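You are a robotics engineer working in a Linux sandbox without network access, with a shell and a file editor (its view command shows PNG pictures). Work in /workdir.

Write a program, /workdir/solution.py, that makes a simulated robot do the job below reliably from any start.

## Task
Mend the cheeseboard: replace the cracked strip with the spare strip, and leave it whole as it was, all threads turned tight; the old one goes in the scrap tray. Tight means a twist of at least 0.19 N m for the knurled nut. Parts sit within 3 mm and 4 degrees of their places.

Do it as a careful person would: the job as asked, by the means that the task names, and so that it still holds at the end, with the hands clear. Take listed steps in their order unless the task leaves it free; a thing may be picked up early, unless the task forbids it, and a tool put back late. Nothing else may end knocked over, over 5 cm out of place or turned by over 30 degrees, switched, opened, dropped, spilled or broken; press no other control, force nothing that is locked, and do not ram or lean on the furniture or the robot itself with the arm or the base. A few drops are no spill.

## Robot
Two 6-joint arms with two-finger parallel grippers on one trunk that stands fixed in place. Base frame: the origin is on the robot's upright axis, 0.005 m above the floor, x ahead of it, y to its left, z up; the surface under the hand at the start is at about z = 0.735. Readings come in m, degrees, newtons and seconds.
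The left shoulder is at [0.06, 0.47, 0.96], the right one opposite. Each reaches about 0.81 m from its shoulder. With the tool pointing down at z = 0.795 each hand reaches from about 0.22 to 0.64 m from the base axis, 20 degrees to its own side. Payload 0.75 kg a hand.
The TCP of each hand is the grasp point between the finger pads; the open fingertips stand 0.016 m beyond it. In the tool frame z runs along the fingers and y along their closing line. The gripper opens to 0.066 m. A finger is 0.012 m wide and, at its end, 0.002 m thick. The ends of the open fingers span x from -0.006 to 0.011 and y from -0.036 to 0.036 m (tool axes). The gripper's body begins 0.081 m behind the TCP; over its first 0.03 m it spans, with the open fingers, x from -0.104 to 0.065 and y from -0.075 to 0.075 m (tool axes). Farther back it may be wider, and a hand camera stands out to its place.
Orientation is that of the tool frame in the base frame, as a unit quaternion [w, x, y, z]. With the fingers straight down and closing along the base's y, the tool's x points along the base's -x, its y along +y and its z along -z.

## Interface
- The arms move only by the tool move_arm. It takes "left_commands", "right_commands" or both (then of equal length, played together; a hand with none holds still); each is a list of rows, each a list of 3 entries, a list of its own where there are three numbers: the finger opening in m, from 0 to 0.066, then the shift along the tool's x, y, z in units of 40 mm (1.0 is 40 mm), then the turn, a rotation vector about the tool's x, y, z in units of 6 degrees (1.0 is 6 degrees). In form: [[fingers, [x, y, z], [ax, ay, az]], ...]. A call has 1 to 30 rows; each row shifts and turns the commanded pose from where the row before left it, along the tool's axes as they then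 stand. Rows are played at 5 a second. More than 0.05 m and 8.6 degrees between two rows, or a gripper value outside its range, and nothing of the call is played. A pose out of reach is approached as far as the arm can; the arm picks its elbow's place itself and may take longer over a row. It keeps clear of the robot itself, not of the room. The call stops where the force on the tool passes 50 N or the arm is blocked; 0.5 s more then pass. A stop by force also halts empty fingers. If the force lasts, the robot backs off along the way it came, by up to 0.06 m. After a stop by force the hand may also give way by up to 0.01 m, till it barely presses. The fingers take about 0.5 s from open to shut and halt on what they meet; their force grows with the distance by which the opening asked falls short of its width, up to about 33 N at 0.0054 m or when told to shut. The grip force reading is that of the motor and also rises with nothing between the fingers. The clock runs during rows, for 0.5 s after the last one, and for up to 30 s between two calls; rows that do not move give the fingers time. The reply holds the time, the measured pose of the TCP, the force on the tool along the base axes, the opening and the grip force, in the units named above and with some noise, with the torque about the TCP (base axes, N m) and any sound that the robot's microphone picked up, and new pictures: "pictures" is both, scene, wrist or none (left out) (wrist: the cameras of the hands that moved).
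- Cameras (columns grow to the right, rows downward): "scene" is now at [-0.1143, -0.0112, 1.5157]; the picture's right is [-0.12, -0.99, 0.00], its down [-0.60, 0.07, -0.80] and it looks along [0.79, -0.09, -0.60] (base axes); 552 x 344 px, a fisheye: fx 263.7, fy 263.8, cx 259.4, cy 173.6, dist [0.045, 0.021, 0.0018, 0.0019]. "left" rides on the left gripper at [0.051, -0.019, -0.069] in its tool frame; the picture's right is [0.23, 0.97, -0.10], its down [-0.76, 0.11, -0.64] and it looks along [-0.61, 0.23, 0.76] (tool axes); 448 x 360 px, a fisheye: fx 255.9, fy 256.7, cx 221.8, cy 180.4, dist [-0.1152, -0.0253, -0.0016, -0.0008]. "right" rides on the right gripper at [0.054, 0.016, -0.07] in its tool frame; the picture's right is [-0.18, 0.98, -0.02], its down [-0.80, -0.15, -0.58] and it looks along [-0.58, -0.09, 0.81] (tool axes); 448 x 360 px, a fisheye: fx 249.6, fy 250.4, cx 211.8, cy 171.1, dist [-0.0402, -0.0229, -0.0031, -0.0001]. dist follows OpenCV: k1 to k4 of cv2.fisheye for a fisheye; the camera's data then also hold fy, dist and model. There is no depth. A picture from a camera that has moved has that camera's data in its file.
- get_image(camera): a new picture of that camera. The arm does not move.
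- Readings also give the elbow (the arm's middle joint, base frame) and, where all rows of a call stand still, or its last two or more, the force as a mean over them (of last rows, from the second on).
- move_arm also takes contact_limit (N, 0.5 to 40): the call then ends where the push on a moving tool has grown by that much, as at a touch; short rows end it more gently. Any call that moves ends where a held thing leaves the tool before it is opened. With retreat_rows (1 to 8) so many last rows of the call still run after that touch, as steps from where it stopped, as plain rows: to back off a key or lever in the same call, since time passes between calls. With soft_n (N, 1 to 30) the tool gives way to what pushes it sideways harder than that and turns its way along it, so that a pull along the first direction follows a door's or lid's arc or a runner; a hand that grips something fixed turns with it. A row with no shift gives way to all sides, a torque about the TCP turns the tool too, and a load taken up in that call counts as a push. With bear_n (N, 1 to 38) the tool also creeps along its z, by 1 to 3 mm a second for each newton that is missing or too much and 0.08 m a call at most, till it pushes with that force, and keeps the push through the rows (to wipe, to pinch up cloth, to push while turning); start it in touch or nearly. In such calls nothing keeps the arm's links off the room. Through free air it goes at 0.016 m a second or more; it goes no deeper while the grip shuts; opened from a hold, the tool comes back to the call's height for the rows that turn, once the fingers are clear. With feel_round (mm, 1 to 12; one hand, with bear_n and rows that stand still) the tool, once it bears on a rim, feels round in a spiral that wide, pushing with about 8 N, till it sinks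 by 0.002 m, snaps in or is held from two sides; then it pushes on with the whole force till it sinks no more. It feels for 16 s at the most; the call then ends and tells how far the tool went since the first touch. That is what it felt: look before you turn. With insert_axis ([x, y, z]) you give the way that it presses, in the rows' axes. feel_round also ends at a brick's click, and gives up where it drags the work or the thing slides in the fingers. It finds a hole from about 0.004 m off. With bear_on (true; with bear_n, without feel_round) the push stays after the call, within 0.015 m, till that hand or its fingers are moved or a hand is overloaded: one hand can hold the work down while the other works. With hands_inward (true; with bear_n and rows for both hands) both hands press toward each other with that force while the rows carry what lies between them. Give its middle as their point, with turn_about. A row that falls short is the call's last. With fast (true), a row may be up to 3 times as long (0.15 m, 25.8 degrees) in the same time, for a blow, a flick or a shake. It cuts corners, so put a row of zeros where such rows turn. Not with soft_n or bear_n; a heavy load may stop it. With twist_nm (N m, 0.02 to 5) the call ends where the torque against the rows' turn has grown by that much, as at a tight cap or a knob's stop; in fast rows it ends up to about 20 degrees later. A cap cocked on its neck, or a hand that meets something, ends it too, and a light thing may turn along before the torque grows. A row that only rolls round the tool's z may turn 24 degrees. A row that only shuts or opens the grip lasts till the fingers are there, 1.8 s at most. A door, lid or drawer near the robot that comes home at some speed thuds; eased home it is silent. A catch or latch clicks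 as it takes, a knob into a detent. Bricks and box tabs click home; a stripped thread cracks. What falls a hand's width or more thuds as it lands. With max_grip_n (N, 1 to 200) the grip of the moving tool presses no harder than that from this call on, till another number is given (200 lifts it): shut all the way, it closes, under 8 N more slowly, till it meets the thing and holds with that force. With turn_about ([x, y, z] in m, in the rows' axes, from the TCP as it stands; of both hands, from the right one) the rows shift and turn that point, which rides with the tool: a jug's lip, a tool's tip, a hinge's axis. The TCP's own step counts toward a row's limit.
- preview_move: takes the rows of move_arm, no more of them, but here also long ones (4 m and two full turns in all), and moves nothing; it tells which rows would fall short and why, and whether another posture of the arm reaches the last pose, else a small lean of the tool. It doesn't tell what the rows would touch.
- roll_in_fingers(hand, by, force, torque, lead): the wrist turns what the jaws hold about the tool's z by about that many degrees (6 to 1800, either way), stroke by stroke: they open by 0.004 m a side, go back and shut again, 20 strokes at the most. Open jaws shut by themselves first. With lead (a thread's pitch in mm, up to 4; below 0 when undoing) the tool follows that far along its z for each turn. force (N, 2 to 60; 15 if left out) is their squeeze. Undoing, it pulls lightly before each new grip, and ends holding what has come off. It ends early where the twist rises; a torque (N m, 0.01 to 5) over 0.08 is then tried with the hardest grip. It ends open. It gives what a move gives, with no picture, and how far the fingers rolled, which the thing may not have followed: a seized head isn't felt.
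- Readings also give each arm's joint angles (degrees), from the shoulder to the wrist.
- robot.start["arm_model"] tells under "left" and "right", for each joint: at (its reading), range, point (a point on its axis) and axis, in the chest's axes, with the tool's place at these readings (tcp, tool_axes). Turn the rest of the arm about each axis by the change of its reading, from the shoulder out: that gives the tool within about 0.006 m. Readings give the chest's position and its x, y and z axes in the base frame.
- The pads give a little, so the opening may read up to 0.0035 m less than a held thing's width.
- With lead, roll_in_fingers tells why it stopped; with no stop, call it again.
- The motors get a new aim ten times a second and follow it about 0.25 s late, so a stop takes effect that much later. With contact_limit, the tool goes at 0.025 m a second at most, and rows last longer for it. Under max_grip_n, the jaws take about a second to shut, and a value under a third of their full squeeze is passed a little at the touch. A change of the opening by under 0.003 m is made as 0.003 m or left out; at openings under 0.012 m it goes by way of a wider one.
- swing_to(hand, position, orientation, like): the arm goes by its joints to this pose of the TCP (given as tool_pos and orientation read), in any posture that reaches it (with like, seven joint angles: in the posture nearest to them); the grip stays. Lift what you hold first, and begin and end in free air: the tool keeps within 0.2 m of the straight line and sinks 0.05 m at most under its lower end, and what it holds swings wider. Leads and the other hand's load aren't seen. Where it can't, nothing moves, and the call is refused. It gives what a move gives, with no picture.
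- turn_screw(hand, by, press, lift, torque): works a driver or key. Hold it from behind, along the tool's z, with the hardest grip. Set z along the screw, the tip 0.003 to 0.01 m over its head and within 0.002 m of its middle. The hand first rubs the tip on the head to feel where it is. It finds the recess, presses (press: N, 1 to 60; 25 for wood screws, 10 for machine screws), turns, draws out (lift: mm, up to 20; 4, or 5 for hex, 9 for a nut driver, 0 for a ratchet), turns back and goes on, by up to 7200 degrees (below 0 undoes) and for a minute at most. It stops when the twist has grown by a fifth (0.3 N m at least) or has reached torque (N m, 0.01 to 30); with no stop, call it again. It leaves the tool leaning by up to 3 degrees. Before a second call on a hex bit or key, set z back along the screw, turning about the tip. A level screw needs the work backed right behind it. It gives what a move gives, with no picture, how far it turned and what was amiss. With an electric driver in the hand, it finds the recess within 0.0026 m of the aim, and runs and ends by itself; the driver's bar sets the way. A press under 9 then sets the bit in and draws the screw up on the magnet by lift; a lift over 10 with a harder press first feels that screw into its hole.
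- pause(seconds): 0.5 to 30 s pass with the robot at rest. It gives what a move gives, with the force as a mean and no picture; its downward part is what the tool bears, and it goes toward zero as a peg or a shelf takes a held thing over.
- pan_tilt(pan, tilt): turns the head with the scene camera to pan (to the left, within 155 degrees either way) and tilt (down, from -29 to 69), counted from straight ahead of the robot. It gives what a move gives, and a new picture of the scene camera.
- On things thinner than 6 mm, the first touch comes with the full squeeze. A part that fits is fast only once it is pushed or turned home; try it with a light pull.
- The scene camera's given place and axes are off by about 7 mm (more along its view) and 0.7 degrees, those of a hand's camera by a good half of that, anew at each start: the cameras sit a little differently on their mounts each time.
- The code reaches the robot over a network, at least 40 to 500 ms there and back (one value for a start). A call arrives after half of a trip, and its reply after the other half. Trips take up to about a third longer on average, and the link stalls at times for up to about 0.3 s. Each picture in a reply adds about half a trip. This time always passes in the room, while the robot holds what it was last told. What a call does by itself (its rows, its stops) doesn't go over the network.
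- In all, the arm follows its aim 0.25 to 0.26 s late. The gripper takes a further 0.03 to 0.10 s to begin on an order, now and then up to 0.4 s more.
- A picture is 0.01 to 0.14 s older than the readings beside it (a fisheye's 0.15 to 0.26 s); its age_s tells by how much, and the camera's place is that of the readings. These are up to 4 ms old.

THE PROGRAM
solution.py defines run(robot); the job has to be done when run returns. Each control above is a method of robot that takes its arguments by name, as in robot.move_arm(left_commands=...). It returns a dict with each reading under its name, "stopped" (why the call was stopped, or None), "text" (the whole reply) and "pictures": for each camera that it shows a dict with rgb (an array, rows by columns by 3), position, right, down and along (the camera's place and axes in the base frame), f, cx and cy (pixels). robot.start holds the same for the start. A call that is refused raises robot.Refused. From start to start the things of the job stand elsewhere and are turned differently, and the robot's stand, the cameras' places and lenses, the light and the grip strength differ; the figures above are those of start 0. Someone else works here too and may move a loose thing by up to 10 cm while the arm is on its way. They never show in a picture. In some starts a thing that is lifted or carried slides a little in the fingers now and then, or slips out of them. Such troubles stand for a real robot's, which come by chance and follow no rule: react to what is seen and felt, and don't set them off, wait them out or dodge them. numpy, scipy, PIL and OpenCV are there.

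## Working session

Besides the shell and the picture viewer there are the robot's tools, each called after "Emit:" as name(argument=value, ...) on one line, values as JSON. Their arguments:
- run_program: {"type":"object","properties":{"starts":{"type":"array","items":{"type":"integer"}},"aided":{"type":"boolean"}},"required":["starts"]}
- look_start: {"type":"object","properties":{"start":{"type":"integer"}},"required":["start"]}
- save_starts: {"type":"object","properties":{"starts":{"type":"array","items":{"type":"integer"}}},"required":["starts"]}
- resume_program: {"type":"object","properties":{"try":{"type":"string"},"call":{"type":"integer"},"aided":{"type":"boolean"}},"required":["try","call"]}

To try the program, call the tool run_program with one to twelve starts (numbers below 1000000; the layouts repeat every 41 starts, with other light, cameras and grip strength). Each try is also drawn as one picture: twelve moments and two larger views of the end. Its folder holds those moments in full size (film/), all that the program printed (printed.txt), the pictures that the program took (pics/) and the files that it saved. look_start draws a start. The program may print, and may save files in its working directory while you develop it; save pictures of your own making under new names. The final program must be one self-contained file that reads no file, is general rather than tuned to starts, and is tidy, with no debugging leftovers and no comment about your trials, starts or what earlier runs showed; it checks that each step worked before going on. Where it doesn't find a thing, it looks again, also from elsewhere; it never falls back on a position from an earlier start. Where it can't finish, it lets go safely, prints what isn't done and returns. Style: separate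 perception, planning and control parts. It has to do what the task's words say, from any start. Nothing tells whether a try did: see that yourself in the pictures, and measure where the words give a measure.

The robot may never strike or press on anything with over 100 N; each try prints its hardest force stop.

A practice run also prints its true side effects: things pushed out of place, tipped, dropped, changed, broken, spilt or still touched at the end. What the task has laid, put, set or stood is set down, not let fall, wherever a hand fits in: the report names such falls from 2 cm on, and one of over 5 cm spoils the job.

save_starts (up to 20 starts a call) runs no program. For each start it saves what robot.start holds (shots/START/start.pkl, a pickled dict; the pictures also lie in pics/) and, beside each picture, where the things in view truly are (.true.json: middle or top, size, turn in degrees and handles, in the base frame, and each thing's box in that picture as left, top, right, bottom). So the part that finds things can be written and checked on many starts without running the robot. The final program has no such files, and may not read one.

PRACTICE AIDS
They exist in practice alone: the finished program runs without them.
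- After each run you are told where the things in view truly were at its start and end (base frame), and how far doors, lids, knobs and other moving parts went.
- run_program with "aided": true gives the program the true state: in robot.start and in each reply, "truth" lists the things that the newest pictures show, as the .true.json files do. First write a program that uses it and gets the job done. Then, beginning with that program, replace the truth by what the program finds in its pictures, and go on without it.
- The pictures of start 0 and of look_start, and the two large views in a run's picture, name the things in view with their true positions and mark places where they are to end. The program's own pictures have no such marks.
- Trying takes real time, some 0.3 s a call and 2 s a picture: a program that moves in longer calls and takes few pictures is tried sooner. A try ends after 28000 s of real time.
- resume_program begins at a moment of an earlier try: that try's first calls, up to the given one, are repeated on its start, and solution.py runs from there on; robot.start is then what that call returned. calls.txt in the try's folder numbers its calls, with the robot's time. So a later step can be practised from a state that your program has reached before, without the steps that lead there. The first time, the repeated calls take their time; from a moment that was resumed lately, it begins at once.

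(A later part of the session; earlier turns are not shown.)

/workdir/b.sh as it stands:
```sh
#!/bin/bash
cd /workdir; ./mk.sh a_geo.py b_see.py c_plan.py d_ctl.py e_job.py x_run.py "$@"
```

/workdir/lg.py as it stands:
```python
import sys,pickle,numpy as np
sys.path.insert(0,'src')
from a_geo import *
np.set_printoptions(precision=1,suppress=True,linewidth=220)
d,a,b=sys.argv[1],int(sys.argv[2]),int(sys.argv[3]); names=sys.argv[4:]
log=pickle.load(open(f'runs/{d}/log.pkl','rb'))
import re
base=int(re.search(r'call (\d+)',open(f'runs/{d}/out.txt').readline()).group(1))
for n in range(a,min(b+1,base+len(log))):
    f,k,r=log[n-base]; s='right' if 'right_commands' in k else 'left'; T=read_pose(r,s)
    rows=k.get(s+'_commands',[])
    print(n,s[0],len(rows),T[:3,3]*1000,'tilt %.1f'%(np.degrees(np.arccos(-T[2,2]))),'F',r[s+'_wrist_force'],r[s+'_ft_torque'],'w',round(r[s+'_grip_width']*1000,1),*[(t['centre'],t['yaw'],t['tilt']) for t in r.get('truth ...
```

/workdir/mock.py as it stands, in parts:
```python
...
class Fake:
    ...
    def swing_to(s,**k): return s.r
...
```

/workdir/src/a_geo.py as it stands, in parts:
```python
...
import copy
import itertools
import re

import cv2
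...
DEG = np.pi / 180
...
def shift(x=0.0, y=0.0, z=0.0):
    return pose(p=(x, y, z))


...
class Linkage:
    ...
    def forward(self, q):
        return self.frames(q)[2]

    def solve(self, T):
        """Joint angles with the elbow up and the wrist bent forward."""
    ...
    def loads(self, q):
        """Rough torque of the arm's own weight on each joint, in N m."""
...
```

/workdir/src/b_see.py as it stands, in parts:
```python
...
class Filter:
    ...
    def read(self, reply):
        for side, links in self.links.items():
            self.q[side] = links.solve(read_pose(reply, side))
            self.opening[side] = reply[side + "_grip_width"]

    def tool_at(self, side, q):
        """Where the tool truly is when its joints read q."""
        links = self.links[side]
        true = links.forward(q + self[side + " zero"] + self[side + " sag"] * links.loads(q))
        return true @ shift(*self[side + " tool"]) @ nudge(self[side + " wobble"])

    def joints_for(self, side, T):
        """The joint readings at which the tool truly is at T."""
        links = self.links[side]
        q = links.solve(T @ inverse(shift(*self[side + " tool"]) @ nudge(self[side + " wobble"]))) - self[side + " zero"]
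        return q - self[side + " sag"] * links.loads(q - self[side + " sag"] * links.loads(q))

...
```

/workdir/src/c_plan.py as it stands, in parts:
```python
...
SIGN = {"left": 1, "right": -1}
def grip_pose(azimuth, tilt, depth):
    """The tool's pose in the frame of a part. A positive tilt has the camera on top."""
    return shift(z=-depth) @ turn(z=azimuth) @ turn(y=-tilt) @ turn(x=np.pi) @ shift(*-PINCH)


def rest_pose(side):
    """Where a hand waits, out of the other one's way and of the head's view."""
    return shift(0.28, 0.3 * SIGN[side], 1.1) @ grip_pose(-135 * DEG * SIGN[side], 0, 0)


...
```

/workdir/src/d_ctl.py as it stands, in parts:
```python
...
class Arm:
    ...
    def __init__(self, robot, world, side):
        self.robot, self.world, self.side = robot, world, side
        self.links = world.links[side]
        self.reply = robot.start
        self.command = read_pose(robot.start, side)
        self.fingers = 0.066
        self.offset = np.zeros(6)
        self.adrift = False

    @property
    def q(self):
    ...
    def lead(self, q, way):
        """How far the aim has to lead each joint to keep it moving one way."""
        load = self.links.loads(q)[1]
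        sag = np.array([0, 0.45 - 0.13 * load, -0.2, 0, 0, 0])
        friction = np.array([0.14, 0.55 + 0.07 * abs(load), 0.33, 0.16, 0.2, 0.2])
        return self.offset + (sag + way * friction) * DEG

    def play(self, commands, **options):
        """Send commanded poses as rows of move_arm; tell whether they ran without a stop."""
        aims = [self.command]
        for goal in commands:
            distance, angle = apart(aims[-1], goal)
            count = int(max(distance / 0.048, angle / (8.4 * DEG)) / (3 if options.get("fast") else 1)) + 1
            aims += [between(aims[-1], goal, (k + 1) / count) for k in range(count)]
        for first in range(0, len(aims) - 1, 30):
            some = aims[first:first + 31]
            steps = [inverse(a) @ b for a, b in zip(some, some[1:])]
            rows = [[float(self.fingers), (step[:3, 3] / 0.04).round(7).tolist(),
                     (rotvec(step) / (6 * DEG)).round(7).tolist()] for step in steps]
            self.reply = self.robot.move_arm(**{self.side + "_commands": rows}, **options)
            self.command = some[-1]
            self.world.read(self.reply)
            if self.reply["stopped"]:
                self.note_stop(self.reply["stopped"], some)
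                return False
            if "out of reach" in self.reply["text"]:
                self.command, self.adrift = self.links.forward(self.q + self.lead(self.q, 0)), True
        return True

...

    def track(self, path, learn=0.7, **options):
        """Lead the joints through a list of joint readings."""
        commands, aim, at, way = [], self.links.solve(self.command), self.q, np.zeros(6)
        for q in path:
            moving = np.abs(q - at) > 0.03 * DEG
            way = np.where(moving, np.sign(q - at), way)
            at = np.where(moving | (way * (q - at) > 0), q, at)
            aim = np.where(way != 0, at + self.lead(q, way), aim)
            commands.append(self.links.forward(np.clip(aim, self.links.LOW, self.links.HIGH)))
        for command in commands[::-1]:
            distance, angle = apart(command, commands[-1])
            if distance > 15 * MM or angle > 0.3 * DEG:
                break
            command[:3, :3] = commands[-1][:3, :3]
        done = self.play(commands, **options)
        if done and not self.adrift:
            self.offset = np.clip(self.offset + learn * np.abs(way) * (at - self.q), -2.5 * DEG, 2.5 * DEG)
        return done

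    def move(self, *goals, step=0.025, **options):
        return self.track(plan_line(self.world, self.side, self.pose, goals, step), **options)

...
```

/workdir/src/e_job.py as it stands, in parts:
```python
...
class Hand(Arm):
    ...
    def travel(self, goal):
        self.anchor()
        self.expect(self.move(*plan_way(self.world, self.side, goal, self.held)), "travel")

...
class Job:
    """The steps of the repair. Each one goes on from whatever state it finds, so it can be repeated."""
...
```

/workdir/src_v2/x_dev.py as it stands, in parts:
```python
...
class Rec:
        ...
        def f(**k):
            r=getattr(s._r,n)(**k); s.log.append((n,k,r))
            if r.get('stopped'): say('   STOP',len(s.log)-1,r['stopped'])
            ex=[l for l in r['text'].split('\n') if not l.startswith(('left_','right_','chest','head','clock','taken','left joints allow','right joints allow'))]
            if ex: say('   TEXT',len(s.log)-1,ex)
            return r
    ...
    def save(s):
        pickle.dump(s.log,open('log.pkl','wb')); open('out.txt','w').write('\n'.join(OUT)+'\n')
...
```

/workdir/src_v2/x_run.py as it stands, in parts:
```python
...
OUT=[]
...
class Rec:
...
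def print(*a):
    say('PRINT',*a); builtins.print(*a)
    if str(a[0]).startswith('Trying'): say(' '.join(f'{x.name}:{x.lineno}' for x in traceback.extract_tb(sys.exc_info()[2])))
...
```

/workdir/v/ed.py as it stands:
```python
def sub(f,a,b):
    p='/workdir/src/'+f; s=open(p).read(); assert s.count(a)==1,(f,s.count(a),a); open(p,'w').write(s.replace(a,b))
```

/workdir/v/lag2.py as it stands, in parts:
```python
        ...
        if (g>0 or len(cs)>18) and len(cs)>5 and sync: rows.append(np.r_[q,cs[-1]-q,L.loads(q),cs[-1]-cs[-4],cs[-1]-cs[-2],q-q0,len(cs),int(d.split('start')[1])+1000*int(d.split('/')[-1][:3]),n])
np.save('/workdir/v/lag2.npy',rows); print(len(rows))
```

```bash
cd /workdir; grep -h " tight " runs/02[35]_*/out.txt | grep -v PRINT | sed 's/|.*//' | awk '{printf "%s;  ",$0} NR%2==0{print ""}' | cut -c1-170; echo; grep -A22 " tight " runs/025_start61/out.txt | grep -v "TEXT\|^attempt" | head -24 | cut -c1-170; grep -B7 -A4 "stopped in its swing" runs/025_start76/out.txt | grep -v "TEXT" | cut -c1-170
```

```text
421 tight 0.04 [0.26 0.28 0.34 0.38] ;  544 tight 0.07 [0.28 0.28 0.29 0.27 0.17 0.21 0.4 ] ;  
574 tight 0.02 [0.4  0.4  0.47 0.59] ;  735 tight 0.02 [0.39 0.41 0.44 0.48] ;  
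363 tight 0.01 [0.37 0.42 0.37 0.22] ;  441 tight 0.03 [0.33 0.25 0.35 0.46] ;  
429 tight 0.03 [0.18 0.2  0.26 0.28 0.37 0.46] ;  557 tight 0.07 [0.38 0.35 0.24 0.12 0.4 ] ;  
396 tight -0.01 [0.23 0.3  0.33 0.42] ;  494 tight 0.02 [0.31 0.25 0.24 0.41] ;  
366 tight 0.02 [0.13 0.06 0.22 0.28 0.31 0.37 0.34 0.28] ;  452 tight 0.03 [0.12 0.22 0.31 0.38 0.33 0.26 0.15 0.1 ] ;  
463 tight 0.06 [0.22 0.32 0.3  0.38 0.45] ;  604 tight 0.06 [0.31 0.43 0.35 0.29] ;  
630 tight 0.02 [0.3  0.35 0.32 0.22 0.13 0.17 0.33 0.38] ;  1064 tight 0.07 [0.06 0.13 0.18 0.2  0.35 0.4 ] ;  
360 tight -0.02 [0.18 0.27 0.3  0.36 0.44] ;  443 tight 0.02 [0.37 0.36 0.36 0.25 0.16 0.21 0.38 0.39] ;  
476 tight 0.02 [0.18 0.24 0.3  0.42] ;  630 tight 0.05 [0.24 0.35 0.35 0.28 0.19 0.15 0.44] ;  
486 tight 0.00 [0.24 0.34 0.25 0.42] ;  394 tight 0.02 [0.13 0.01 0.25 0.38 0.3  0.26 0.16 0.01] ;  
498 tight 0.07 [0.06 0.09 0.24 0.3  0.35 0.29 0.18 0.1 ] ;  429 tight 0.05 [0.18 0.2  0.3  0.35 0.36 0.48] ;  
539 tight -0.07 [0.41 0.48 0.38 0.19] ;  542 tight 0.07 [0.13 0.2  0.24 0.29 0.34 0.26 0.18 0.04] ;  
707 tight 0.07 [0.29 0.37 0.23 0.11 0.   0.13 0.34 0.41] ;  349 tight 0.02 [0.2  0.25 0.16 0.18 0.33 0.36 0.41] ;  
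426 tight 0.04 [0.19 0.27 0.26 0.35 0.4 ] ;  894 tight -0.00 [0.25 0.29 0.32 0.23 0.1  0.22 0.36 0.42] ;  
997 tight 0.00 [0.21 0.4  0.4  0.32] ;  

486 tight 0.00 [0.24 0.34 0.25 0.42] | F [2.2, -6.5, -2.2] [-0.1, 0.07, 0.43] w 22.30
488 t 1079 lookl 0.2s  cradle:0.08 mat:0.78 
      truth spare d[-19.  -4.   0.] tilt0 yaw-68.0 maple d[-19.  -4.   0.] tilt0 yaw-68.0 handle d[-19.  -3.  -0.] tilt0 yaw-68.0
488 seated 0.86 | F [2.6, -2.8, -2.6] [-0.09, -0.06, 0.01] w 40.30
PRINT The near nut is tight, at 0.42 N m.
=== step 10 fit_nut far nut call 489 t 1081.40
491 t 1089 lookl 0.2s ('far nut',) cradle:0.25 mat:0.77 far nu:0.87 
      truth spare d[-19.  -4.   0.] tilt0 yaw-68.0 maple d[-19.  -4.   0.] tilt0 yaw-68.0 handle d[-19.  -3.  -0.] tilt0 yaw-68.0
493 t 1092 lookl 0.2s ('far nut',) mat:0.77 far nu:0.70 
      truth spare d[-19.  -4.   0.] tilt0 yaw-68.0 maple d[-19.  -4.   0.] tilt0 yaw-68.0 handle d[-19.  -3.  -0.] tilt0 yaw-68.0
496 t 1097 lookl 0.1s  mat:0.61 far nu:0.66 
      truth spare d[-19.  -4.   0.] tilt0 yaw-68.0 maple d[-19.  -4.   0.] tilt0 yaw-68.0 handle d[-19.  -3.  -0.] tilt0 yaw-68.0
499 t 1100 lookl 0.4s  mat:0.69 far nu:0.49 | hold [ -0.54  -0.63  -8.65 -15.97  38.51  42.88]
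      truth spare d[-19.  -4.   0.] tilt0 yaw-68.0 maple d[-19.  -4.   0.] tilt0 yaw-68.0 handle d[-19.  -3.  -0.] tilt0 yaw-68.0 far nut d[-3.  2. -0.] tilt0 yaw-1.0
502 t 1110 lookl 1.2s ('cradle',) mat:-0.04 far nu:0.45 | hold [ -0.54  -0.63  -8.65 -15.97  38.51  42.88]
      truth spare d[-19.  -4.   0.] tilt0 yaw-68.0 maple d[-19.  -4.   0.] tilt0 yaw-68.0 handle d[-19.  -3.  -0.] tilt0 yaw-68.0 far nut d[-3.  3.  1.] tilt2 yaw165.0
PRINT Trying again, as the cradle is not seen in its place.
   find left cradle True moved [15.39  6.74  0.02] yaw -68 face 0 support 0.63 scale 0.965
508 t 1136 lookl 0.6s  mat:0.73 far nu:0.69 | hold [ -0.34  -0.58  -8.47 -15.87  38.    42.89]
      truth far nut d[-4.  2.  2.] tilt89 yaw-86.0
   STOP 510 stopped in row 3 (left hand): the force on the tool passed its limit at 50 N (the readings are from after the stop); the commanded pose is now the measured on
377 t 948 lookl 0.1s  cradle:0.68 mat:0.59 
385 t 973 lookl 0.1s  cradle:0.69 mat:0.56 
391 t 996 lookl 0.1s  cradle:0.69 mat:0.57 
   STOP 394 stopped in row 9 (left hand): the torque grew by the amount asked; the commanded pose is now the measured one
   STOP 396 stopped in row 11 (left hand): the arm was blocked; the commanded pose is now the measured one
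PRINT Trying again, as the left hand was stopped in its swing.
attempt:1839 fit_nut:1809 screw_down:1659 draw_tight:1640 grip_nut:1563 expect:1377
```

```bash
cd /workdir; python3 lg.py 025_start76 392 397 | cut -c1-130; grep -B8 " tight " runs/025_start61/out.txt | grep -v TEXT | head -6| cut -c1-130; python3 lg.py 025_start61 472 483 | cut -c1-130
```

```text
392 l 1 [340.  210.  966.6] tilt 2.4 F [3.4, -2.4, -0.2] [-0.06, -0.13, -0.03] w 26.3
393 l 30 [343.2 203.1 965.8] tilt 2.8 F [5.8, -6.7, 0.4] [0.11, 0.21, 0.06] w 26.5
394 l 17 [340.8 205.5 966. ] tilt 2.5 F [-0.5, -0.4, 0.0] [0.18, -0.01, -0.25] w 26.3
395 l 1 [340.7 205.4 966. ] tilt 2.5 F [0.1, -0.7, 0.7] [-0.01, -0.06, -0.03] w 40.3
396 l 11 [342.5 201.2 956.2] tilt 3.0 F [1.9, -2.5, 0.5] [0.02, 0.06, -0.08] w 38.9
397 l 1 [343.  201.7 956.3] tilt 3.2 F [1.1, -1.8, 1.1] [-0.1, 0.01, -0.02] w 38.8
460 t 1022 lookl 0.2s  cradle:0.67 mat:0.64 
467 t 1044 lookl 0.1s  cradle:0.67 mat:0.63 
   STOP 471 stopped in row 7 (left hand): the torque grew by the amount asked; the commanded pose is now the measured one
474 t 1061 lookl 0.4s  tray:0.74 cradle:0.32 mat:0.69 cracke:0.11 
      truth spare d[-19.   1.   0.] tilt0 yaw-73.0 maple d[-19.   1.   0.] tilt0 yaw-73.0 handle d[-20.   1.  -0.] tilt0 yaw-73.0
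   STOP 475 stopped in row 4 (left hand): the held thing left the tool; the commanded pose is now the measured one
472 l 1 [436.4 103.9 946.1] tilt 2.0 F [-4.6, 5.0, -2.9] [-0.18, -0.13, -0.03] w 40.1
473 l 10 [439.1 104.1 936.2] tilt 2.2 F [4.0, -3.8, -0.8] [-0.21, -0.11, -0.61] w 41.8
474 l 1 [439.1 104.1 936.2] tilt 2.2 F [2.9, -4.9, -0.9] [-0.25, -0.13, -0.63] w 41.8
475 l 8 [435.5 100.9 948.9] tilt 2.5 F [-1.5, 0.5, -4.3] [-0.14, 0.04, -0.2] w 39.2
476 l 8 [442.7 106.1 944.7] tilt 2.3 F [2.4, -1.1, 2.8] [0.12, 0.19, -0.02] w 40.5
477 l 8 [440.5 104.1 945.6] tilt 2.3 F [1.5, -1.4, 3.7] [0.1, 0.19, 0.0] w 40.5
478 l 1 [440.7 103.6 943.7] tilt 2.4 F [7.2, -8.2, 11.6] [0.21, 0.2, -0.03] w 22.0
479 l 1 [441.  104.7 942.9] tilt 2.1 F [3.3, -3.1, 2.9] [-0.02, 0.06, 0.0] w 40.0
480 l 4 [438.  106.1 946.4] tilt 2.5 F [3.6, -3.6, -1.5] [-0.11, -0.07, 0.0] w 40.0
481 l 4 [438.6 103.6 943.4] tilt 2.6 F [-9.5, 8.6, -3.1] [-0.08, -0.2, -0.01] w 40.0
482 l 1 [438.4 103.4 943.4] tilt 2.6 F [-6.8, 5.5, 0.3] [0.2, -0.05, 0.01] w 22.7
483 l 3 [438.7 103.2 943.9] tilt 2.4 F [9.4, -9.3, -1.8] [0.22, 0.18, 0.25] w 22.5
```

```bash
cd /workdir; python3 - <<'E'
import sys; sys.path.insert(0,'/workdir/v')
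from ed import sub
sub('d_ctl.py','''        self.adrift = False

''','''        self.adrift = True

''')
s=open('/workdir/src/d_ctl.py').read()
a=s.index('''            if self.reply["stopped"]:
                self.note_stop'''); b=s.index('    def track(')
s=s[:a]+'''            if self.reply["stopped"] or "out of reach" in self.reply["text"]:
                self.command, self.adrift = self.links.forward(self.q), True
            if self.reply["stopped"]:
                return False
        return True

    def anchor(self):
        """Set the commanded pose afresh where the robot has changed it, as rows only add to it."""
        if not self.adrift:
            return
        command = self.links.forward(np.clip(self.q + self.lead(self.q, 0), self.links.LOW, self.links.HIGH))
        x, y, z, w = Rotation.from_matrix(command[:3, :3]).as_quat().tolist()
        try:
            self.reply = self.robot.swing_to(hand=self.side, position=command[:3, 3].tolist(),
                                             orientation=[w, x, y, z], like=self.reply[self.side + "_joint angles"])
        except self.robot.Refused:
            return
        self.world.read(self.reply)
        self.command, self.adrift = command, bool(self.reply["stopped"])

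'''+s[b:]
open('/workdir/src/d_ctl.py','w').write(s)
sub('d_ctl.py','''        commands, aim, at, way = [],''','''        self.anchor()
        commands, aim, at, way = [],''')
sub('a_geo.py','import itertools\nimport re\n','import itertools\n')
sub('e_job.py','''        self.anchor()
''','')
E
cat > src/x_e9.py <<'E'
from x_run import *
def run(robot):
    R=CUR[0]=Rec(robot); J=Job(R); W=J.world; rng=np.random.default_rng(int(robot.start['left_tool_pos'][0]*1e4)); out=[]
    J.right.move(rest_pose('right')); J.left.move(rest_pose('left'))
    def probe(A,q):
        A.move(W.tool_at(A.side,q),learn=0,step=.045)
        for k in range(2):
            w=rng.choice([-1,1],6) if k==0 else -w
            A.track([q-w*x*DEG for x in(2.5,2.5,1.6,.9,.3,0)],0); out.append(np.r_[A.q,A.links.solve(A.command)-A.q,A.links.loads(A.q),w,SIGN[A.side],A.adrift])
    for A,n in((J.left,22),(J.right,8)):
        s=SIGN[A.side]
        while n:
            q=np.array([-s*rng.uniform(20,65),rng.uniform(10,65),rng.uniform(15,70),rng.uniform(-35,35),rng.uniform(50,110),rng.uniform(-120,120)])*DEG; T=A.links.forward(q)
            if 1.02<T[2,3]<1.1 and T[0,3]<.53 and T[2,2]<-.7: probe(A,q); n-=1
        A.move(rest_pose(A.side),learn=0)
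    A=J.left; A.move(shift(.31,.42,1.0)@grip_pose(-1.5,0,0),learn=0)
    for k in range(10): probe(A,W.joints_for('left',shift(rng.uniform(.29,.5),rng.uniform(.35,.5),rng.uniform(.83,.87))@grip_pose(rng.uniform(-2,-1),rng.uniform(0,.3),0)))
    np.save('lag.npy',out); print(sum('out of' in str(o) or 'STOP' in str(o) for o in OUT))
E
./b.sh x_e9.py
```

```text
(no output)
```

Emit:
run_program(starts=[1,2,3], aided=true)

```text
start 1: the program ran to its end; ended at 299 s after 127 calls; force stops 0; side effects: none; picture: runs/026_start1/film.png
truly, at the start (base frame, m): rod strip middle [0.4, 0.103, 0.836], turned -83.0 degrees; padauk board strip middle [0.4, 0.103, 0.78], turned -83.0 degrees; maple board strip middle [0.4, 0.103, 0.799], turned -83.0 degrees; spare strip middle [0.421, 0.403, 0.759], turned -83.0 degrees; maple board strip middle [0.4, 0.103, 0.862], turned -83.0 degrees; handle strip middle [0.4, 0.103, 0.895], turned -83.0 degrees; knurled nut middle [0.392, 0.174, 0.923], turned -83.0 degrees; knurled nut middle [0.409, 0.032, 0.923], turned -83.0 degrees; cracked strip middle [0.4, 0.103, 0.831], turned -83.0 degrees; scrap tray top [0.498, -0.176, 0.736], turned -93.0 degrees; board cradle middle [0.4, 0.103, 0.748], turned -83.0 degrees; repair parts board middle [0.336, 0.393, 0.739], turned -83.0 degrees; scrap tray middle [0.498, -0.176, 0.751], turned -93.0 degrees; leaflet middle [0.684, 0.176, 0.864], turned -89.0 degrees
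truly, at the end (base frame, m): rod strip middle [0.4, 0.103, 0.836], turned -83.0 degrees; padauk board strip middle [0.4, 0.103, 0.78], turned -83.0 degrees; maple board strip middle [0.4, 0.103, 0.799], turned -83.0 degrees; spare strip middle [0.421, 0.403, 0.759], turned -83.0 degrees; maple board strip middle [0.4, 0.103, 0.862], turned -83.0 degrees; handle strip middle [0.4, 0.103, 0.895], turned -83.0 degrees; knurled nut middle [0.392, 0.174, 0.923], turned -83.0 degrees; knurled nut middle [0.409, 0.032, 0.923], turned -83.0 degrees; cracked strip middle [0.4, 0.103, 0.831], turned -83.0 degrees; scrap tray top [0.498, -0.176, 0.736], turned -93.0 degrees; repair parts board middle [0.336, 0.393, 0.739], turned -83.0 degrees; board cradle middle [0.4, 0.103, 0.748], turned -83.0 degrees; leaflet middle [0.684, 0.176, 0.864], turned -89.0 degrees; finishing pyramid middle [0.333, 0.776, 0.891], turned 115.0 degrees; scrap tray middle [0.498, -0.176, 0.751], turned -93.0 degrees
0

start 2: the program ran to its end; ended at 317 s after 129 calls; force stops 0; side effects: none; picture: runs/026_start2/film.png
truly, at the start (base frame, m): rod strip middle [0.419, 0.138, 0.859], turned -93.0 degrees; padauk board strip middle [0.419, 0.138, 0.799], turned -93.0 degrees; maple board strip middle [0.419, 0.138, 0.82], turned -93.0 degrees; spare strip middle [0.5, 0.429, 0.776], turned -93.0 degrees; maple board strip middle [0.419, 0.138, 0.888], turned -93.0 degrees; handle strip middle [0.419, 0.138, 0.924], turned -93.0 degrees; knurled nut middle [0.423, 0.216, 0.955], turned -93.0 degrees; knurled nut middle [0.414, 0.061, 0.955], turned -93.0 degrees; cracked strip middle [0.419, 0.138, 0.854], turned -93.0 degrees; scrap tray top [0.388, -0.221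, 0.75], turned -97.0 degrees; repair parts board middle [0.407, 0.434, 0.754], turned -93.0 degrees; scrap tray middle [0.388, -0.221, 0.767], turned -97.0 degrees; board cradle middle [0.419, 0.138, 0.764], turned -93.0 degrees; leaflet middle [0.673, 0.163, 0.879], turned -92.0 degrees
truly, at the end (base frame, m): rod strip middle [0.419, 0.138, 0.859], turned -93.0 degrees; padauk board strip middle [0.419, 0.138, 0.799], turned -93.0 degrees; maple board strip middle [0.419, 0.138, 0.82], turned -93.0 degrees; spare strip middle [0.5, 0.429, 0.776], turned -93.0 degrees; maple board strip middle [0.419, 0.138, 0.888], turned -93.0 degrees; handle strip middle [0.419, 0.138, 0.924], turned -93.0 degrees; knurled nut middle [0.423, 0.216, 0.955], turned -93.0 degrees; knurled nut middle [0.414, 0.061, 0.955], turned -93.0 degrees; cracked strip middle [0.419, 0.138, 0.854], turned -93.0 degrees; scrap tray top [0.388, -0.221, 0.75], turned -97.0 degrees; repair parts board middle [0.407, 0.434, 0.754], turned -93.0 degrees; board cradle middle [0.419, 0.138, 0.764], turned -93.0 degrees; leaflet middle [0.673, 0.163, 0.879], turned -92.0 degrees; finishing pyramid middle [0.52, 0.81, 0.907], turned 100.0 degrees; scrap tray middle [0.388, -0.221, 0.767], turned -97.0 degrees
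0

start 3: the program ran to its end; ended at 357 s after 133 calls; force stops 0; side effects: none; picture: runs/026_start3/film.png
truly, at the start (base frame, m): rod strip middle [0.394, 0.131, 0.858], turned -93.0 degrees; padauk board strip middle [0.394, 0.131, 0.796], turned -93.0 degrees; maple board strip middle [0.394, 0.131, 0.817], turned -93.0 degrees; spare strip middle [0.473, 0.423, 0.773], turned -93.0 degrees; maple board strip middle [0.394, 0.131, 0.888], turned -93.0 degrees; handle strip middle [0.394, 0.131, 0.925], turned -93.0 degrees; knurled nut middle [0.397, 0.211, 0.957], turned -93.0 degrees; knurled nut middle [0.39, 0.051, 0.957], turned -93.0 degrees; cracked strip middle [0.394, 0.131, 0.853], turned -93.0 degrees; scrap tray top [0.344, -0.181, 0.746], turned -99.0 degrees; scrap tray middle [0.344, -0.181, 0.763], turned -99.0 degrees; board cradle middle [0.394, 0.131, 0.76], turned -93.0 degrees; repair parts board middle [0.377, 0.427, 0.75], turned -93.0 degrees; leaflet middle [0.652, 0.167, 0.874], turned -96.0 degrees
truly, at the end (base frame, m): rod strip middle [0.394, 0.131, 0.858], turned -93.0 degrees; padauk board strip middle [0.394, 0.131, 0.796], turned -93.0 degrees; maple board strip middle [0.394, 0.131, 0.817], turned -93.0 degrees; spare strip middle [0.473, 0.423, 0.773], turned -93.0 degrees; maple board strip middle [0.394, 0.131, 0.888], turned -93.0 degrees; handle strip middle [0.394, 0.131, 0.925], turned -93.0 degrees; knurled nut middle [0.397, 0.211, 0.957], turned -93.0 degrees; knurled nut middle [0.39, 0.051, 0.957], turned -93.0 degrees; cracked strip middle [0.394, 0.131, 0.853], turned -93.0 degrees; scrap tray top [0.344, -0.181, 0.746], turned -99.0 degrees; repair parts board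 middle [0.377, 0.427, 0.75], turned -93.0 degrees; leaflet middle [0.652, 0.167, 0.874], turned -96.0 degrees; board cradle middle [0.394, 0.131, 0.76], turned -93.0 degrees; finishing pyramid middle [0.463, 0.815, 0.901], turned 70.0 degrees; scrap tray middle [0.344, -0.181, 0.763], turned -99.0 degrees
0
```

```bash
cd /workdir; cat > v/lag4.py <<'E'
import numpy as np,glob
np.set_printoptions(precision=3,suppress=True,linewidth=200); D=np.pi/180
A=np.vstack([np.c_[a,np.full(len(a),i)] for i,a in enumerate(map(np.load,sorted(glob.glob('/workdir/runs/026*/lag.npy'))))]); A=A[A[:,25]==0]
q,dq,ld,W=A[:,:6]/D,A[:,6:12]/D,A[:,12:18],A[:,18:24]
for j in range(6):
    w=W[:,j]; l=ld[:,j]; X=np.c_[1+0*w,l,w,w*np.abs(l)]; c=np.linalg.lstsq(X,dq[:,j],rcond=None)[0]; e=dq[:,j]-X@c
    print(j,c,'sd %.2f'%e.std(),'load %.1f..%.1f'%(l.min(),l.max()),'runs',*['%+.2f/%+.2f'%(e[k].mean(),(e*w)[k].mean()) for i in range(3) for s in(1,-1) if (k:=(A[:,26]==i)&(A[:,24]==s)).any()],'| elbow',*['%+.2f(%.2f)'%(e[k].mean(),e[k].std()) for a,b in((0,25),(25,40),(40,80),(80,180)) if (k:=(q[:,2]>a)&(q[:,2]<=b)).any()])
E
python3 v/lag4.py
```

```text
0 [0.017 0.    0.17  0.   ] sd 0.13 load 0.0..0.0 runs -0.11/-0.01 +0.04/-0.01 -0.02/+0.01 -0.02/-0.04 +0.12/+0.01 +0.03/+0.02 | elbow +0.01(0.11) -0.02(0.10) +0.01(0.12) -0.02(0.18)
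1 [-0.086 -0.151  0.472  0.073] sd 0.25 load 3.7..11.1 runs +0.17/-0.01 -0.05/+0.04 -0.07/-0.02 +0.01/-0.00 -0.07/-0.00 -0.07/+0.09 | elbow +0.03(0.45) +0.01(0.30) -0.00(0.20) -0.01(0.22)
2 [-0.274 -0.007  0.728 -0.084] sd 0.44 load 3.0..4.6 runs -0.12/-0.02 +0.19/-0.01 -0.07/+0.08 -0.03/-0.14 +0.11/-0.05 +0.17/+0.12 | elbow -0.03(0.96) +0.03(0.58) -0.01(0.30) +0.01(0.21)
3 [ 0.043 -0.645  0.155  0.131] sd 0.15 load -0.4..0.4 runs +0.01/-0.03 -0.01/-0.02 +0.02/+0.02 -0.00/-0.03 -0.02/+0.02 -0.04/-0.00 | elbow -0.01(0.16) -0.03(0.16) -0.01(0.13) +0.04(0.16)
4 [-0.053 -0.538  0.286 -0.143] sd 0.27 load -0.3..0.4 runs -0.05/+0.03 -0.15/+0.02 +0.11/-0.03 -0.02/-0.07 +0.01/+0.00 -0.11/+0.04 | elbow +0.06(0.45) -0.04(0.37) +0.01(0.22) -0.01(0.18)
5 [-0.029  0.     0.174  0.   ] sd 0.23 load 0.0..0.0 runs -0.08/-0.01 +0.08/-0.03 -0.08/+0.01 +0.11/+0.12 +0.12/-0.02 -0.02/-0.05 | elbow +0.02(0.27) +0.05(0.24) +0.03(0.19) -0.10(0.23)
```

```bash
cd /workdir; ls; ls src v runs | head -150; wc -l src/*; cat b.sh mk.sh
```

```text
__pycache__
b.sh
dev.py
exp1.py
exp2.py
geomfit.py
hand.py
jt.py
kin.py
lagfit.py
lg.py
mk.sh
mock.py
mockall.sh
mont.py
pics
plate.py
plate2.py
replay.py
runs
shots
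solution.py
src
src_v1
src_v2
start0
strokes.py
truth.py
v
vis0.py
runs:
002_start9
004_start1
005_start1
006_start1
006_start4
006_start9
007_start1
008_start1
008_start2
009_start1
010_start1
011_start1
012_start1
012_start6
012_start8
013_start1
014_start1
015_start1
016_start1
017_start1
017_start2
017_start3
017_start4
017_start5
017_start6
017_start8
017_start9
018_start1
019_start1
019_start4
020_start1
020_start4
021_start12
021_start20
021_start35
021_start9
022_start4
022_start5
022_start76
022_start9
023_start41
023_start51
023_start52
023_start54
023_start56
023_start60
023_start63
023_start68
023_start76
023_start77
023_start78
023_start9
024_start1
025_start41
025_start45
025_start49
025_start51
025_start61
025_start62
025_start65
025_start74
025_start76
025_start78
025_start80
025_start9
026_start1
026_start2
026_start3

src:
a_geo.py
b_see.py
c_plan.py
d_ctl.py
e_job.py
x_dev.py
x_e3.py
x_e4.py
x_e5.py
x_e6.py
x_e7.py
x_e8.py
x_e9.py
x_run.py

v:
022_start4
022_start5
022_start76
022_start9
a.png
b.png
c.png
c5.txt
c76.txt
cal.py
cal_022_start4.pkl
cal_022_start5.pkl
cal_022_start76.pkl
cal_022_start9.pkl
d78.pkl
d78.py
d9.pkl
d9.py
dm.py
ed.py
ev.py
evs.sh
hand.png
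lag2.npy
lag2.py
lag3.py
lag4.py
m.jpg
m.txt
m1.txt
m2.jpg
m2.txt
mv.py
o005.jpg
o008.jpg
o010.jpg
o012.jpg
o014.jpg
o016.jpg
o018.jpg
o020.jpg
o1.txt
o2.txt
o3.txt
p_0_right.png
p_0_scene.png
p_19_right.png
p_19_scene.png
p_35_right.png
p_35_scene.png
p_9_right.png
p_9_scene.png
s1.py
s2.py
s3.py
s4.py
s5.py
s6.py
s7.py
s8.py
s9.png
tmp
   134 src/a_geo.py
   844 src/b_see.py
   256 src/c_plan.py
   107 src/d_ctl.py
   533 src/e_job.py
    33 src/x_dev.py
    35 src/x_e3.py
    18 src/x_e4.py
    40 src/x_e5.py
    14 src/x_e6.py
    23 src/x_e7.py
     1 src/x_e8.py
    18 src/x_e9.py
    97 src/x_run.py
  2153 total
#!/bin/bash
cd /workdir; ./mk.sh a_geo.py b_see.py c_plan.py d_ctl.py e_job.py x_run.py "$@"
#!/bin/bash
# concatenate development modules from src/ into solution.py
cd /workdir/src; cat "$@" | grep -v -E '^from [a-z]_[a-z_0-9]* import' > /workdir/solution.py
python3 -m py_compile /workdir/solution.py
```

```bash
cd /workdir; cat src/a_geo.py; cat src/d_ctl.py
```

```text
"""Mend the cheeseboard: swap the cracked strip for the spare and tighten both nuts.

The file has five parts: geometry, perception, planning, control and the job itself.
Lengths are in metres and angles in radians unless a name says otherwise.
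"""

import copy
import itertools

import cv2
import numpy as np
from scipy.spatial import cKDTree
from scipy.spatial.transform import Rotation

MM = 1e-3
DEG = np.pi / 180


class Trouble(Exception):
    """A step could not be done or could not be confirmed."""


# ======================================================================================
# Geometry
# ======================================================================================

def unit(v):
    v = np.asarray(v, float)
    return v / (np.linalg.norm(v, axis=-1, keepdims=True) + 1e-12)


def rot(vector):
    return cv2.Rodrigues(np.array(vector, float))[0]


def rotvec(R):
    return Rotation.from_matrix(R[:3, :3]).as_rotvec()


def pose(R=np.eye(3), p=(0, 0, 0)):
    T = np.eye(4)
    T[:3, :3], T[:3, 3] = R[:3, :3], p
    return T


def shift(x=0.0, y=0.0, z=0.0):
    return pose(p=(x, y, z))


def turn(x=0.0, y=0.0, z=0.0):
    return pose(rot((x, y, z)))


def nudge(twist):
    return pose(rot(twist[3:]), twist[:3])


def inverse(T):
    return pose(T[:3, :3].T, -T[:3, :3].T @ T[:3, 3])


def apply(T, points):
    return np.asarray(points) @ T[:3, :3].T + T[:3, 3]


def heading(T):
    return np.arctan2(T[1, 0], T[0, 0])


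def wrap(angle, period=2 * np.pi):
    return (angle + period / 2) % period - period / 2


def between(A, B, share):
    w = rotvec(A[:3, :3].T @ B[:3, :3])
    return pose(A[:3, :3] @ rot(w * share), A[:3, 3] + share * (B[:3, 3] - A[:3, 3]))


def apart(A, B):
    """Distance and angle between two poses."""
    D = inverse(A) @ B
    return np.linalg.norm(D[:3, 3]), np.linalg.norm(rotvec(D))


def read_pose(reply, side):
    w, x, y, z = reply[side + "_orientation"]
    return pose(Rotation.from_quat([x, y, z, w]).as_matrix(), reply[side + "_tool_pos"])


class Linkage:
    """An arm as swing, shoulder, elbow, forearm roll, wrist bend and tool roll."""

    LOW = np.array([-174.5, -90, 3.5, -174.5, 7, -174.5]) * DEG
    HIGH = np.array([174.5, 81, 165, 174.5, 125.5, 174.5]) * DEG
    EASE = np.array([7, 6, 13.5, 7, 7, 5.5]) * DEG

    def __init__(self, start, side):
        model = start["arm_model"][side]
        joints = np.array([model["point"][i] for i in (1, 3, 5)] + [model["tcp"]])
        self.shoulder = joints[0] + start["chest position"]
        self.upper, self.fore, self.hand = np.linalg.norm(np.diff(joints, axis=0), axis=1)

    def frames(self, q):
        elbow = shift(*self.shoulder) @ turn(z=q[0]) @ turn(y=q[1]) @ shift(z=self.upper)
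        wrist = elbow @ turn(y=q[2]) @ shift(z=self.fore) @ turn(z=q[3])
        return elbow, wrist, wrist @ turn(y=q[4]) @ shift(z=self.hand) @ turn(z=q[5])

    def forward(self, q):
        return self.frames(q)[2]

    def solve(self, T):
        """Joint angles with the elbow up and the wrist bent forward."""
        w = T[:3, 3] - self.hand * T[:3, 2] - self.shoulder
        a, b = self.upper, self.fore
        elbow = np.arccos(np.clip((w @ w - a * a - b * b) / (2 * a * b), -1, 1))
        lift = np.arctan2(np.hypot(w[0], w[1]), w[2]) - np.arctan2(b * np.sin(elbow), a + b * np.cos(elbow))
        swing = np.arctan2(w[1], w[0])
        R = (turn(z=swing) @ turn(y=lift + elbow))[:3, :3].T @ T[:3, :3]
        return np.array([swing, lift, elbow, np.arctan2(R[1, 2], R[0, 2]),
                         np.arccos(np.clip(R[2, 2], -1, 1)), np.arctan2(R[2, 1], -R[2, 0])])

    def leeway(self, q):
        """How far each joint is from the nearer end of its range."""
        return np.minimum(q - self.LOW, self.HIGH - q)

    def loads(self, q):
        """Rough torque of the arm's own weight on each joint, in N m."""
        elbow, wrist, tool = self.frames(q)
        s, e, w = self.shoulder, elbow[:3, 3], wrist[:3, 3]
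        hand = 9 * 0.08 * tool[:3, 2]
        fore = hand + 14 * (w - e)
        upper = fore + 25 * (e - s)
        axes = elbow[:3, 1], elbow[:3, 1], wrist[:3, 2], wrist[:3, 1]
        return np.array([0, *(a[1] * m[0] - a[0] * m[1] for a, m in zip(axes, (upper, fore, hand, hand))), 0])
from c_plan import *


# ======================================================================================
# Control
# ======================================================================================

class Arm:
    """Moves one tool to true poses, making up for the friction in each joint."""

    def __init__(self, robot, world, side):
        self.robot, self.world, self.side = robot, world, side
        self.links = world.links[side]
        self.reply = robot.start
        self.command = read_pose(robot.start, side)
        self.fingers = 0.066
        self.offset = np.zeros(6)
        self.adrift = True

    @property
    def q(self):
        return self.world.q[self.side]

    @property
    def pose(self):
        return self.world.pose(self.side)

    @property
    def opening(self):
        return self.world.opening[self.side]

    def lead(self, q, way):
        """How far the aim has to lead each joint to keep it moving one way."""
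        load = self.links.loads(q)[1]
        sag = np.array([0, 0.45 - 0.13 * load, -0.2, 0, 0, 0])
        friction = np.array([0.14, 0.55 + 0.07 * abs(load), 0.33, 0.16, 0.2, 0.2])
        return self.offset + (sag + way * friction) * DEG

    def play(self, commands, **options):
        """Send commanded poses as rows of move_arm; tell whether they ran without a stop."""
        aims = [self.command]
        for goal in commands:
            distance, angle = apart(aims[-1], goal)
            count = int(max(distance / 0.048, angle / (8.4 * DEG)) / (3 if options.get("fast") else 1)) + 1
            aims += [between(aims[-1], goal, (k + 1) / count) for k in range(count)]
        for first in range(0, len(aims) - 1, 30):
            some = aims[first:first + 31]
            steps = [inverse(a) @ b for a, b in zip(some, some[1:])]
            rows = [[float(self.fingers), (step[:3, 3] / 0.04).round(7).tolist(),
                     (rotvec(step) / (6 * DEG)).round(7).tolist()] for step in steps]
            self.reply = self.robot.move_arm(**{self.side + "_commands": rows}, **options)
            self.command = some[-1]
            self.world.read(self.reply)
            if self.reply["stopped"] or "out of reach" in self.reply["text"]:
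                self.command, self.adrift = self.links.forward(self.q), True
            if self.reply["stopped"]:
                return False
        return True

    def anchor(self):
        """Set the commanded pose afresh where the robot has changed it, as rows only add to it."""
        if not self.adrift:
            return
        command = self.links.forward(np.clip(self.q + self.lead(self.q, 0), self.links.LOW, self.links.HIGH))
        x, y, z, w = Rotation.from_matrix(command[:3, :3]).as_quat().tolist()
        try:
            self.reply = self.robot.swing_to(hand=self.side, position=command[:3, 3].tolist(),
                                             orientation=[w, x, y, z], like=self.reply[self.side + "_joint angles"])
        except self.robot.Refused:
            return
        self.world.read(self.reply)
        self.command, self.adrift = command, bool(self.reply["stopped"])

    def track(self, path, learn=0.7, **options):
        """Lead the joints through a list of joint readings."""
        self.anchor()
        commands, aim, at, way = [], self.links.solve(self.command), self.q, np.zeros(6)
        for q in path:
            moving = np.abs(q - at) > 0.03 * DEG
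            way = np.where(moving, np.sign(q - at), way)
            at = np.where(moving | (way * (q - at) > 0), q, at)
            aim = np.where(way != 0, at + self.lead(q, way), aim)
            commands.append(self.links.forward(np.clip(aim, self.links.LOW, self.links.HIGH)))
        for command in commands[::-1]:
            distance, angle = apart(command, commands[-1])
            if distance > 15 * MM or angle > 0.3 * DEG:
                break
            command[:3, :3] = commands[-1][:3, :3]
        done = self.play(commands, **options)
        if done and not self.adrift:
            self.offset = np.clip(self.offset + learn * np.abs(way) * (at - self.q), -2.5 * DEG, 2.5 * DEG)
        return done

    def move(self, *goals, step=0.025, **options):
        return self.track(plan_line(self.world, self.side, self.pose, goals, step), **options)

    def hop(self, goal, learn):
        target, *above = (self.world.joints_for(self.side, shift(z=z * MM) @ goal) for z in (0, 12, 8, 5, 2.5))
        way = np.where(target - above[0] > -0.05 * DEG, 1, -1)
        self.track([above[0] - 0.4 * DEG * way] * 2 + [above[0] - 0.15 * DEG * way, *above, target], learn)

    def slide(self, *steps, **options):
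        return self.play([shift(*step) @ self.command for step in steps], **options)

    def grip(self, opening, **options):
        self.fingers = opening
        self.play([self.command], **options)
```

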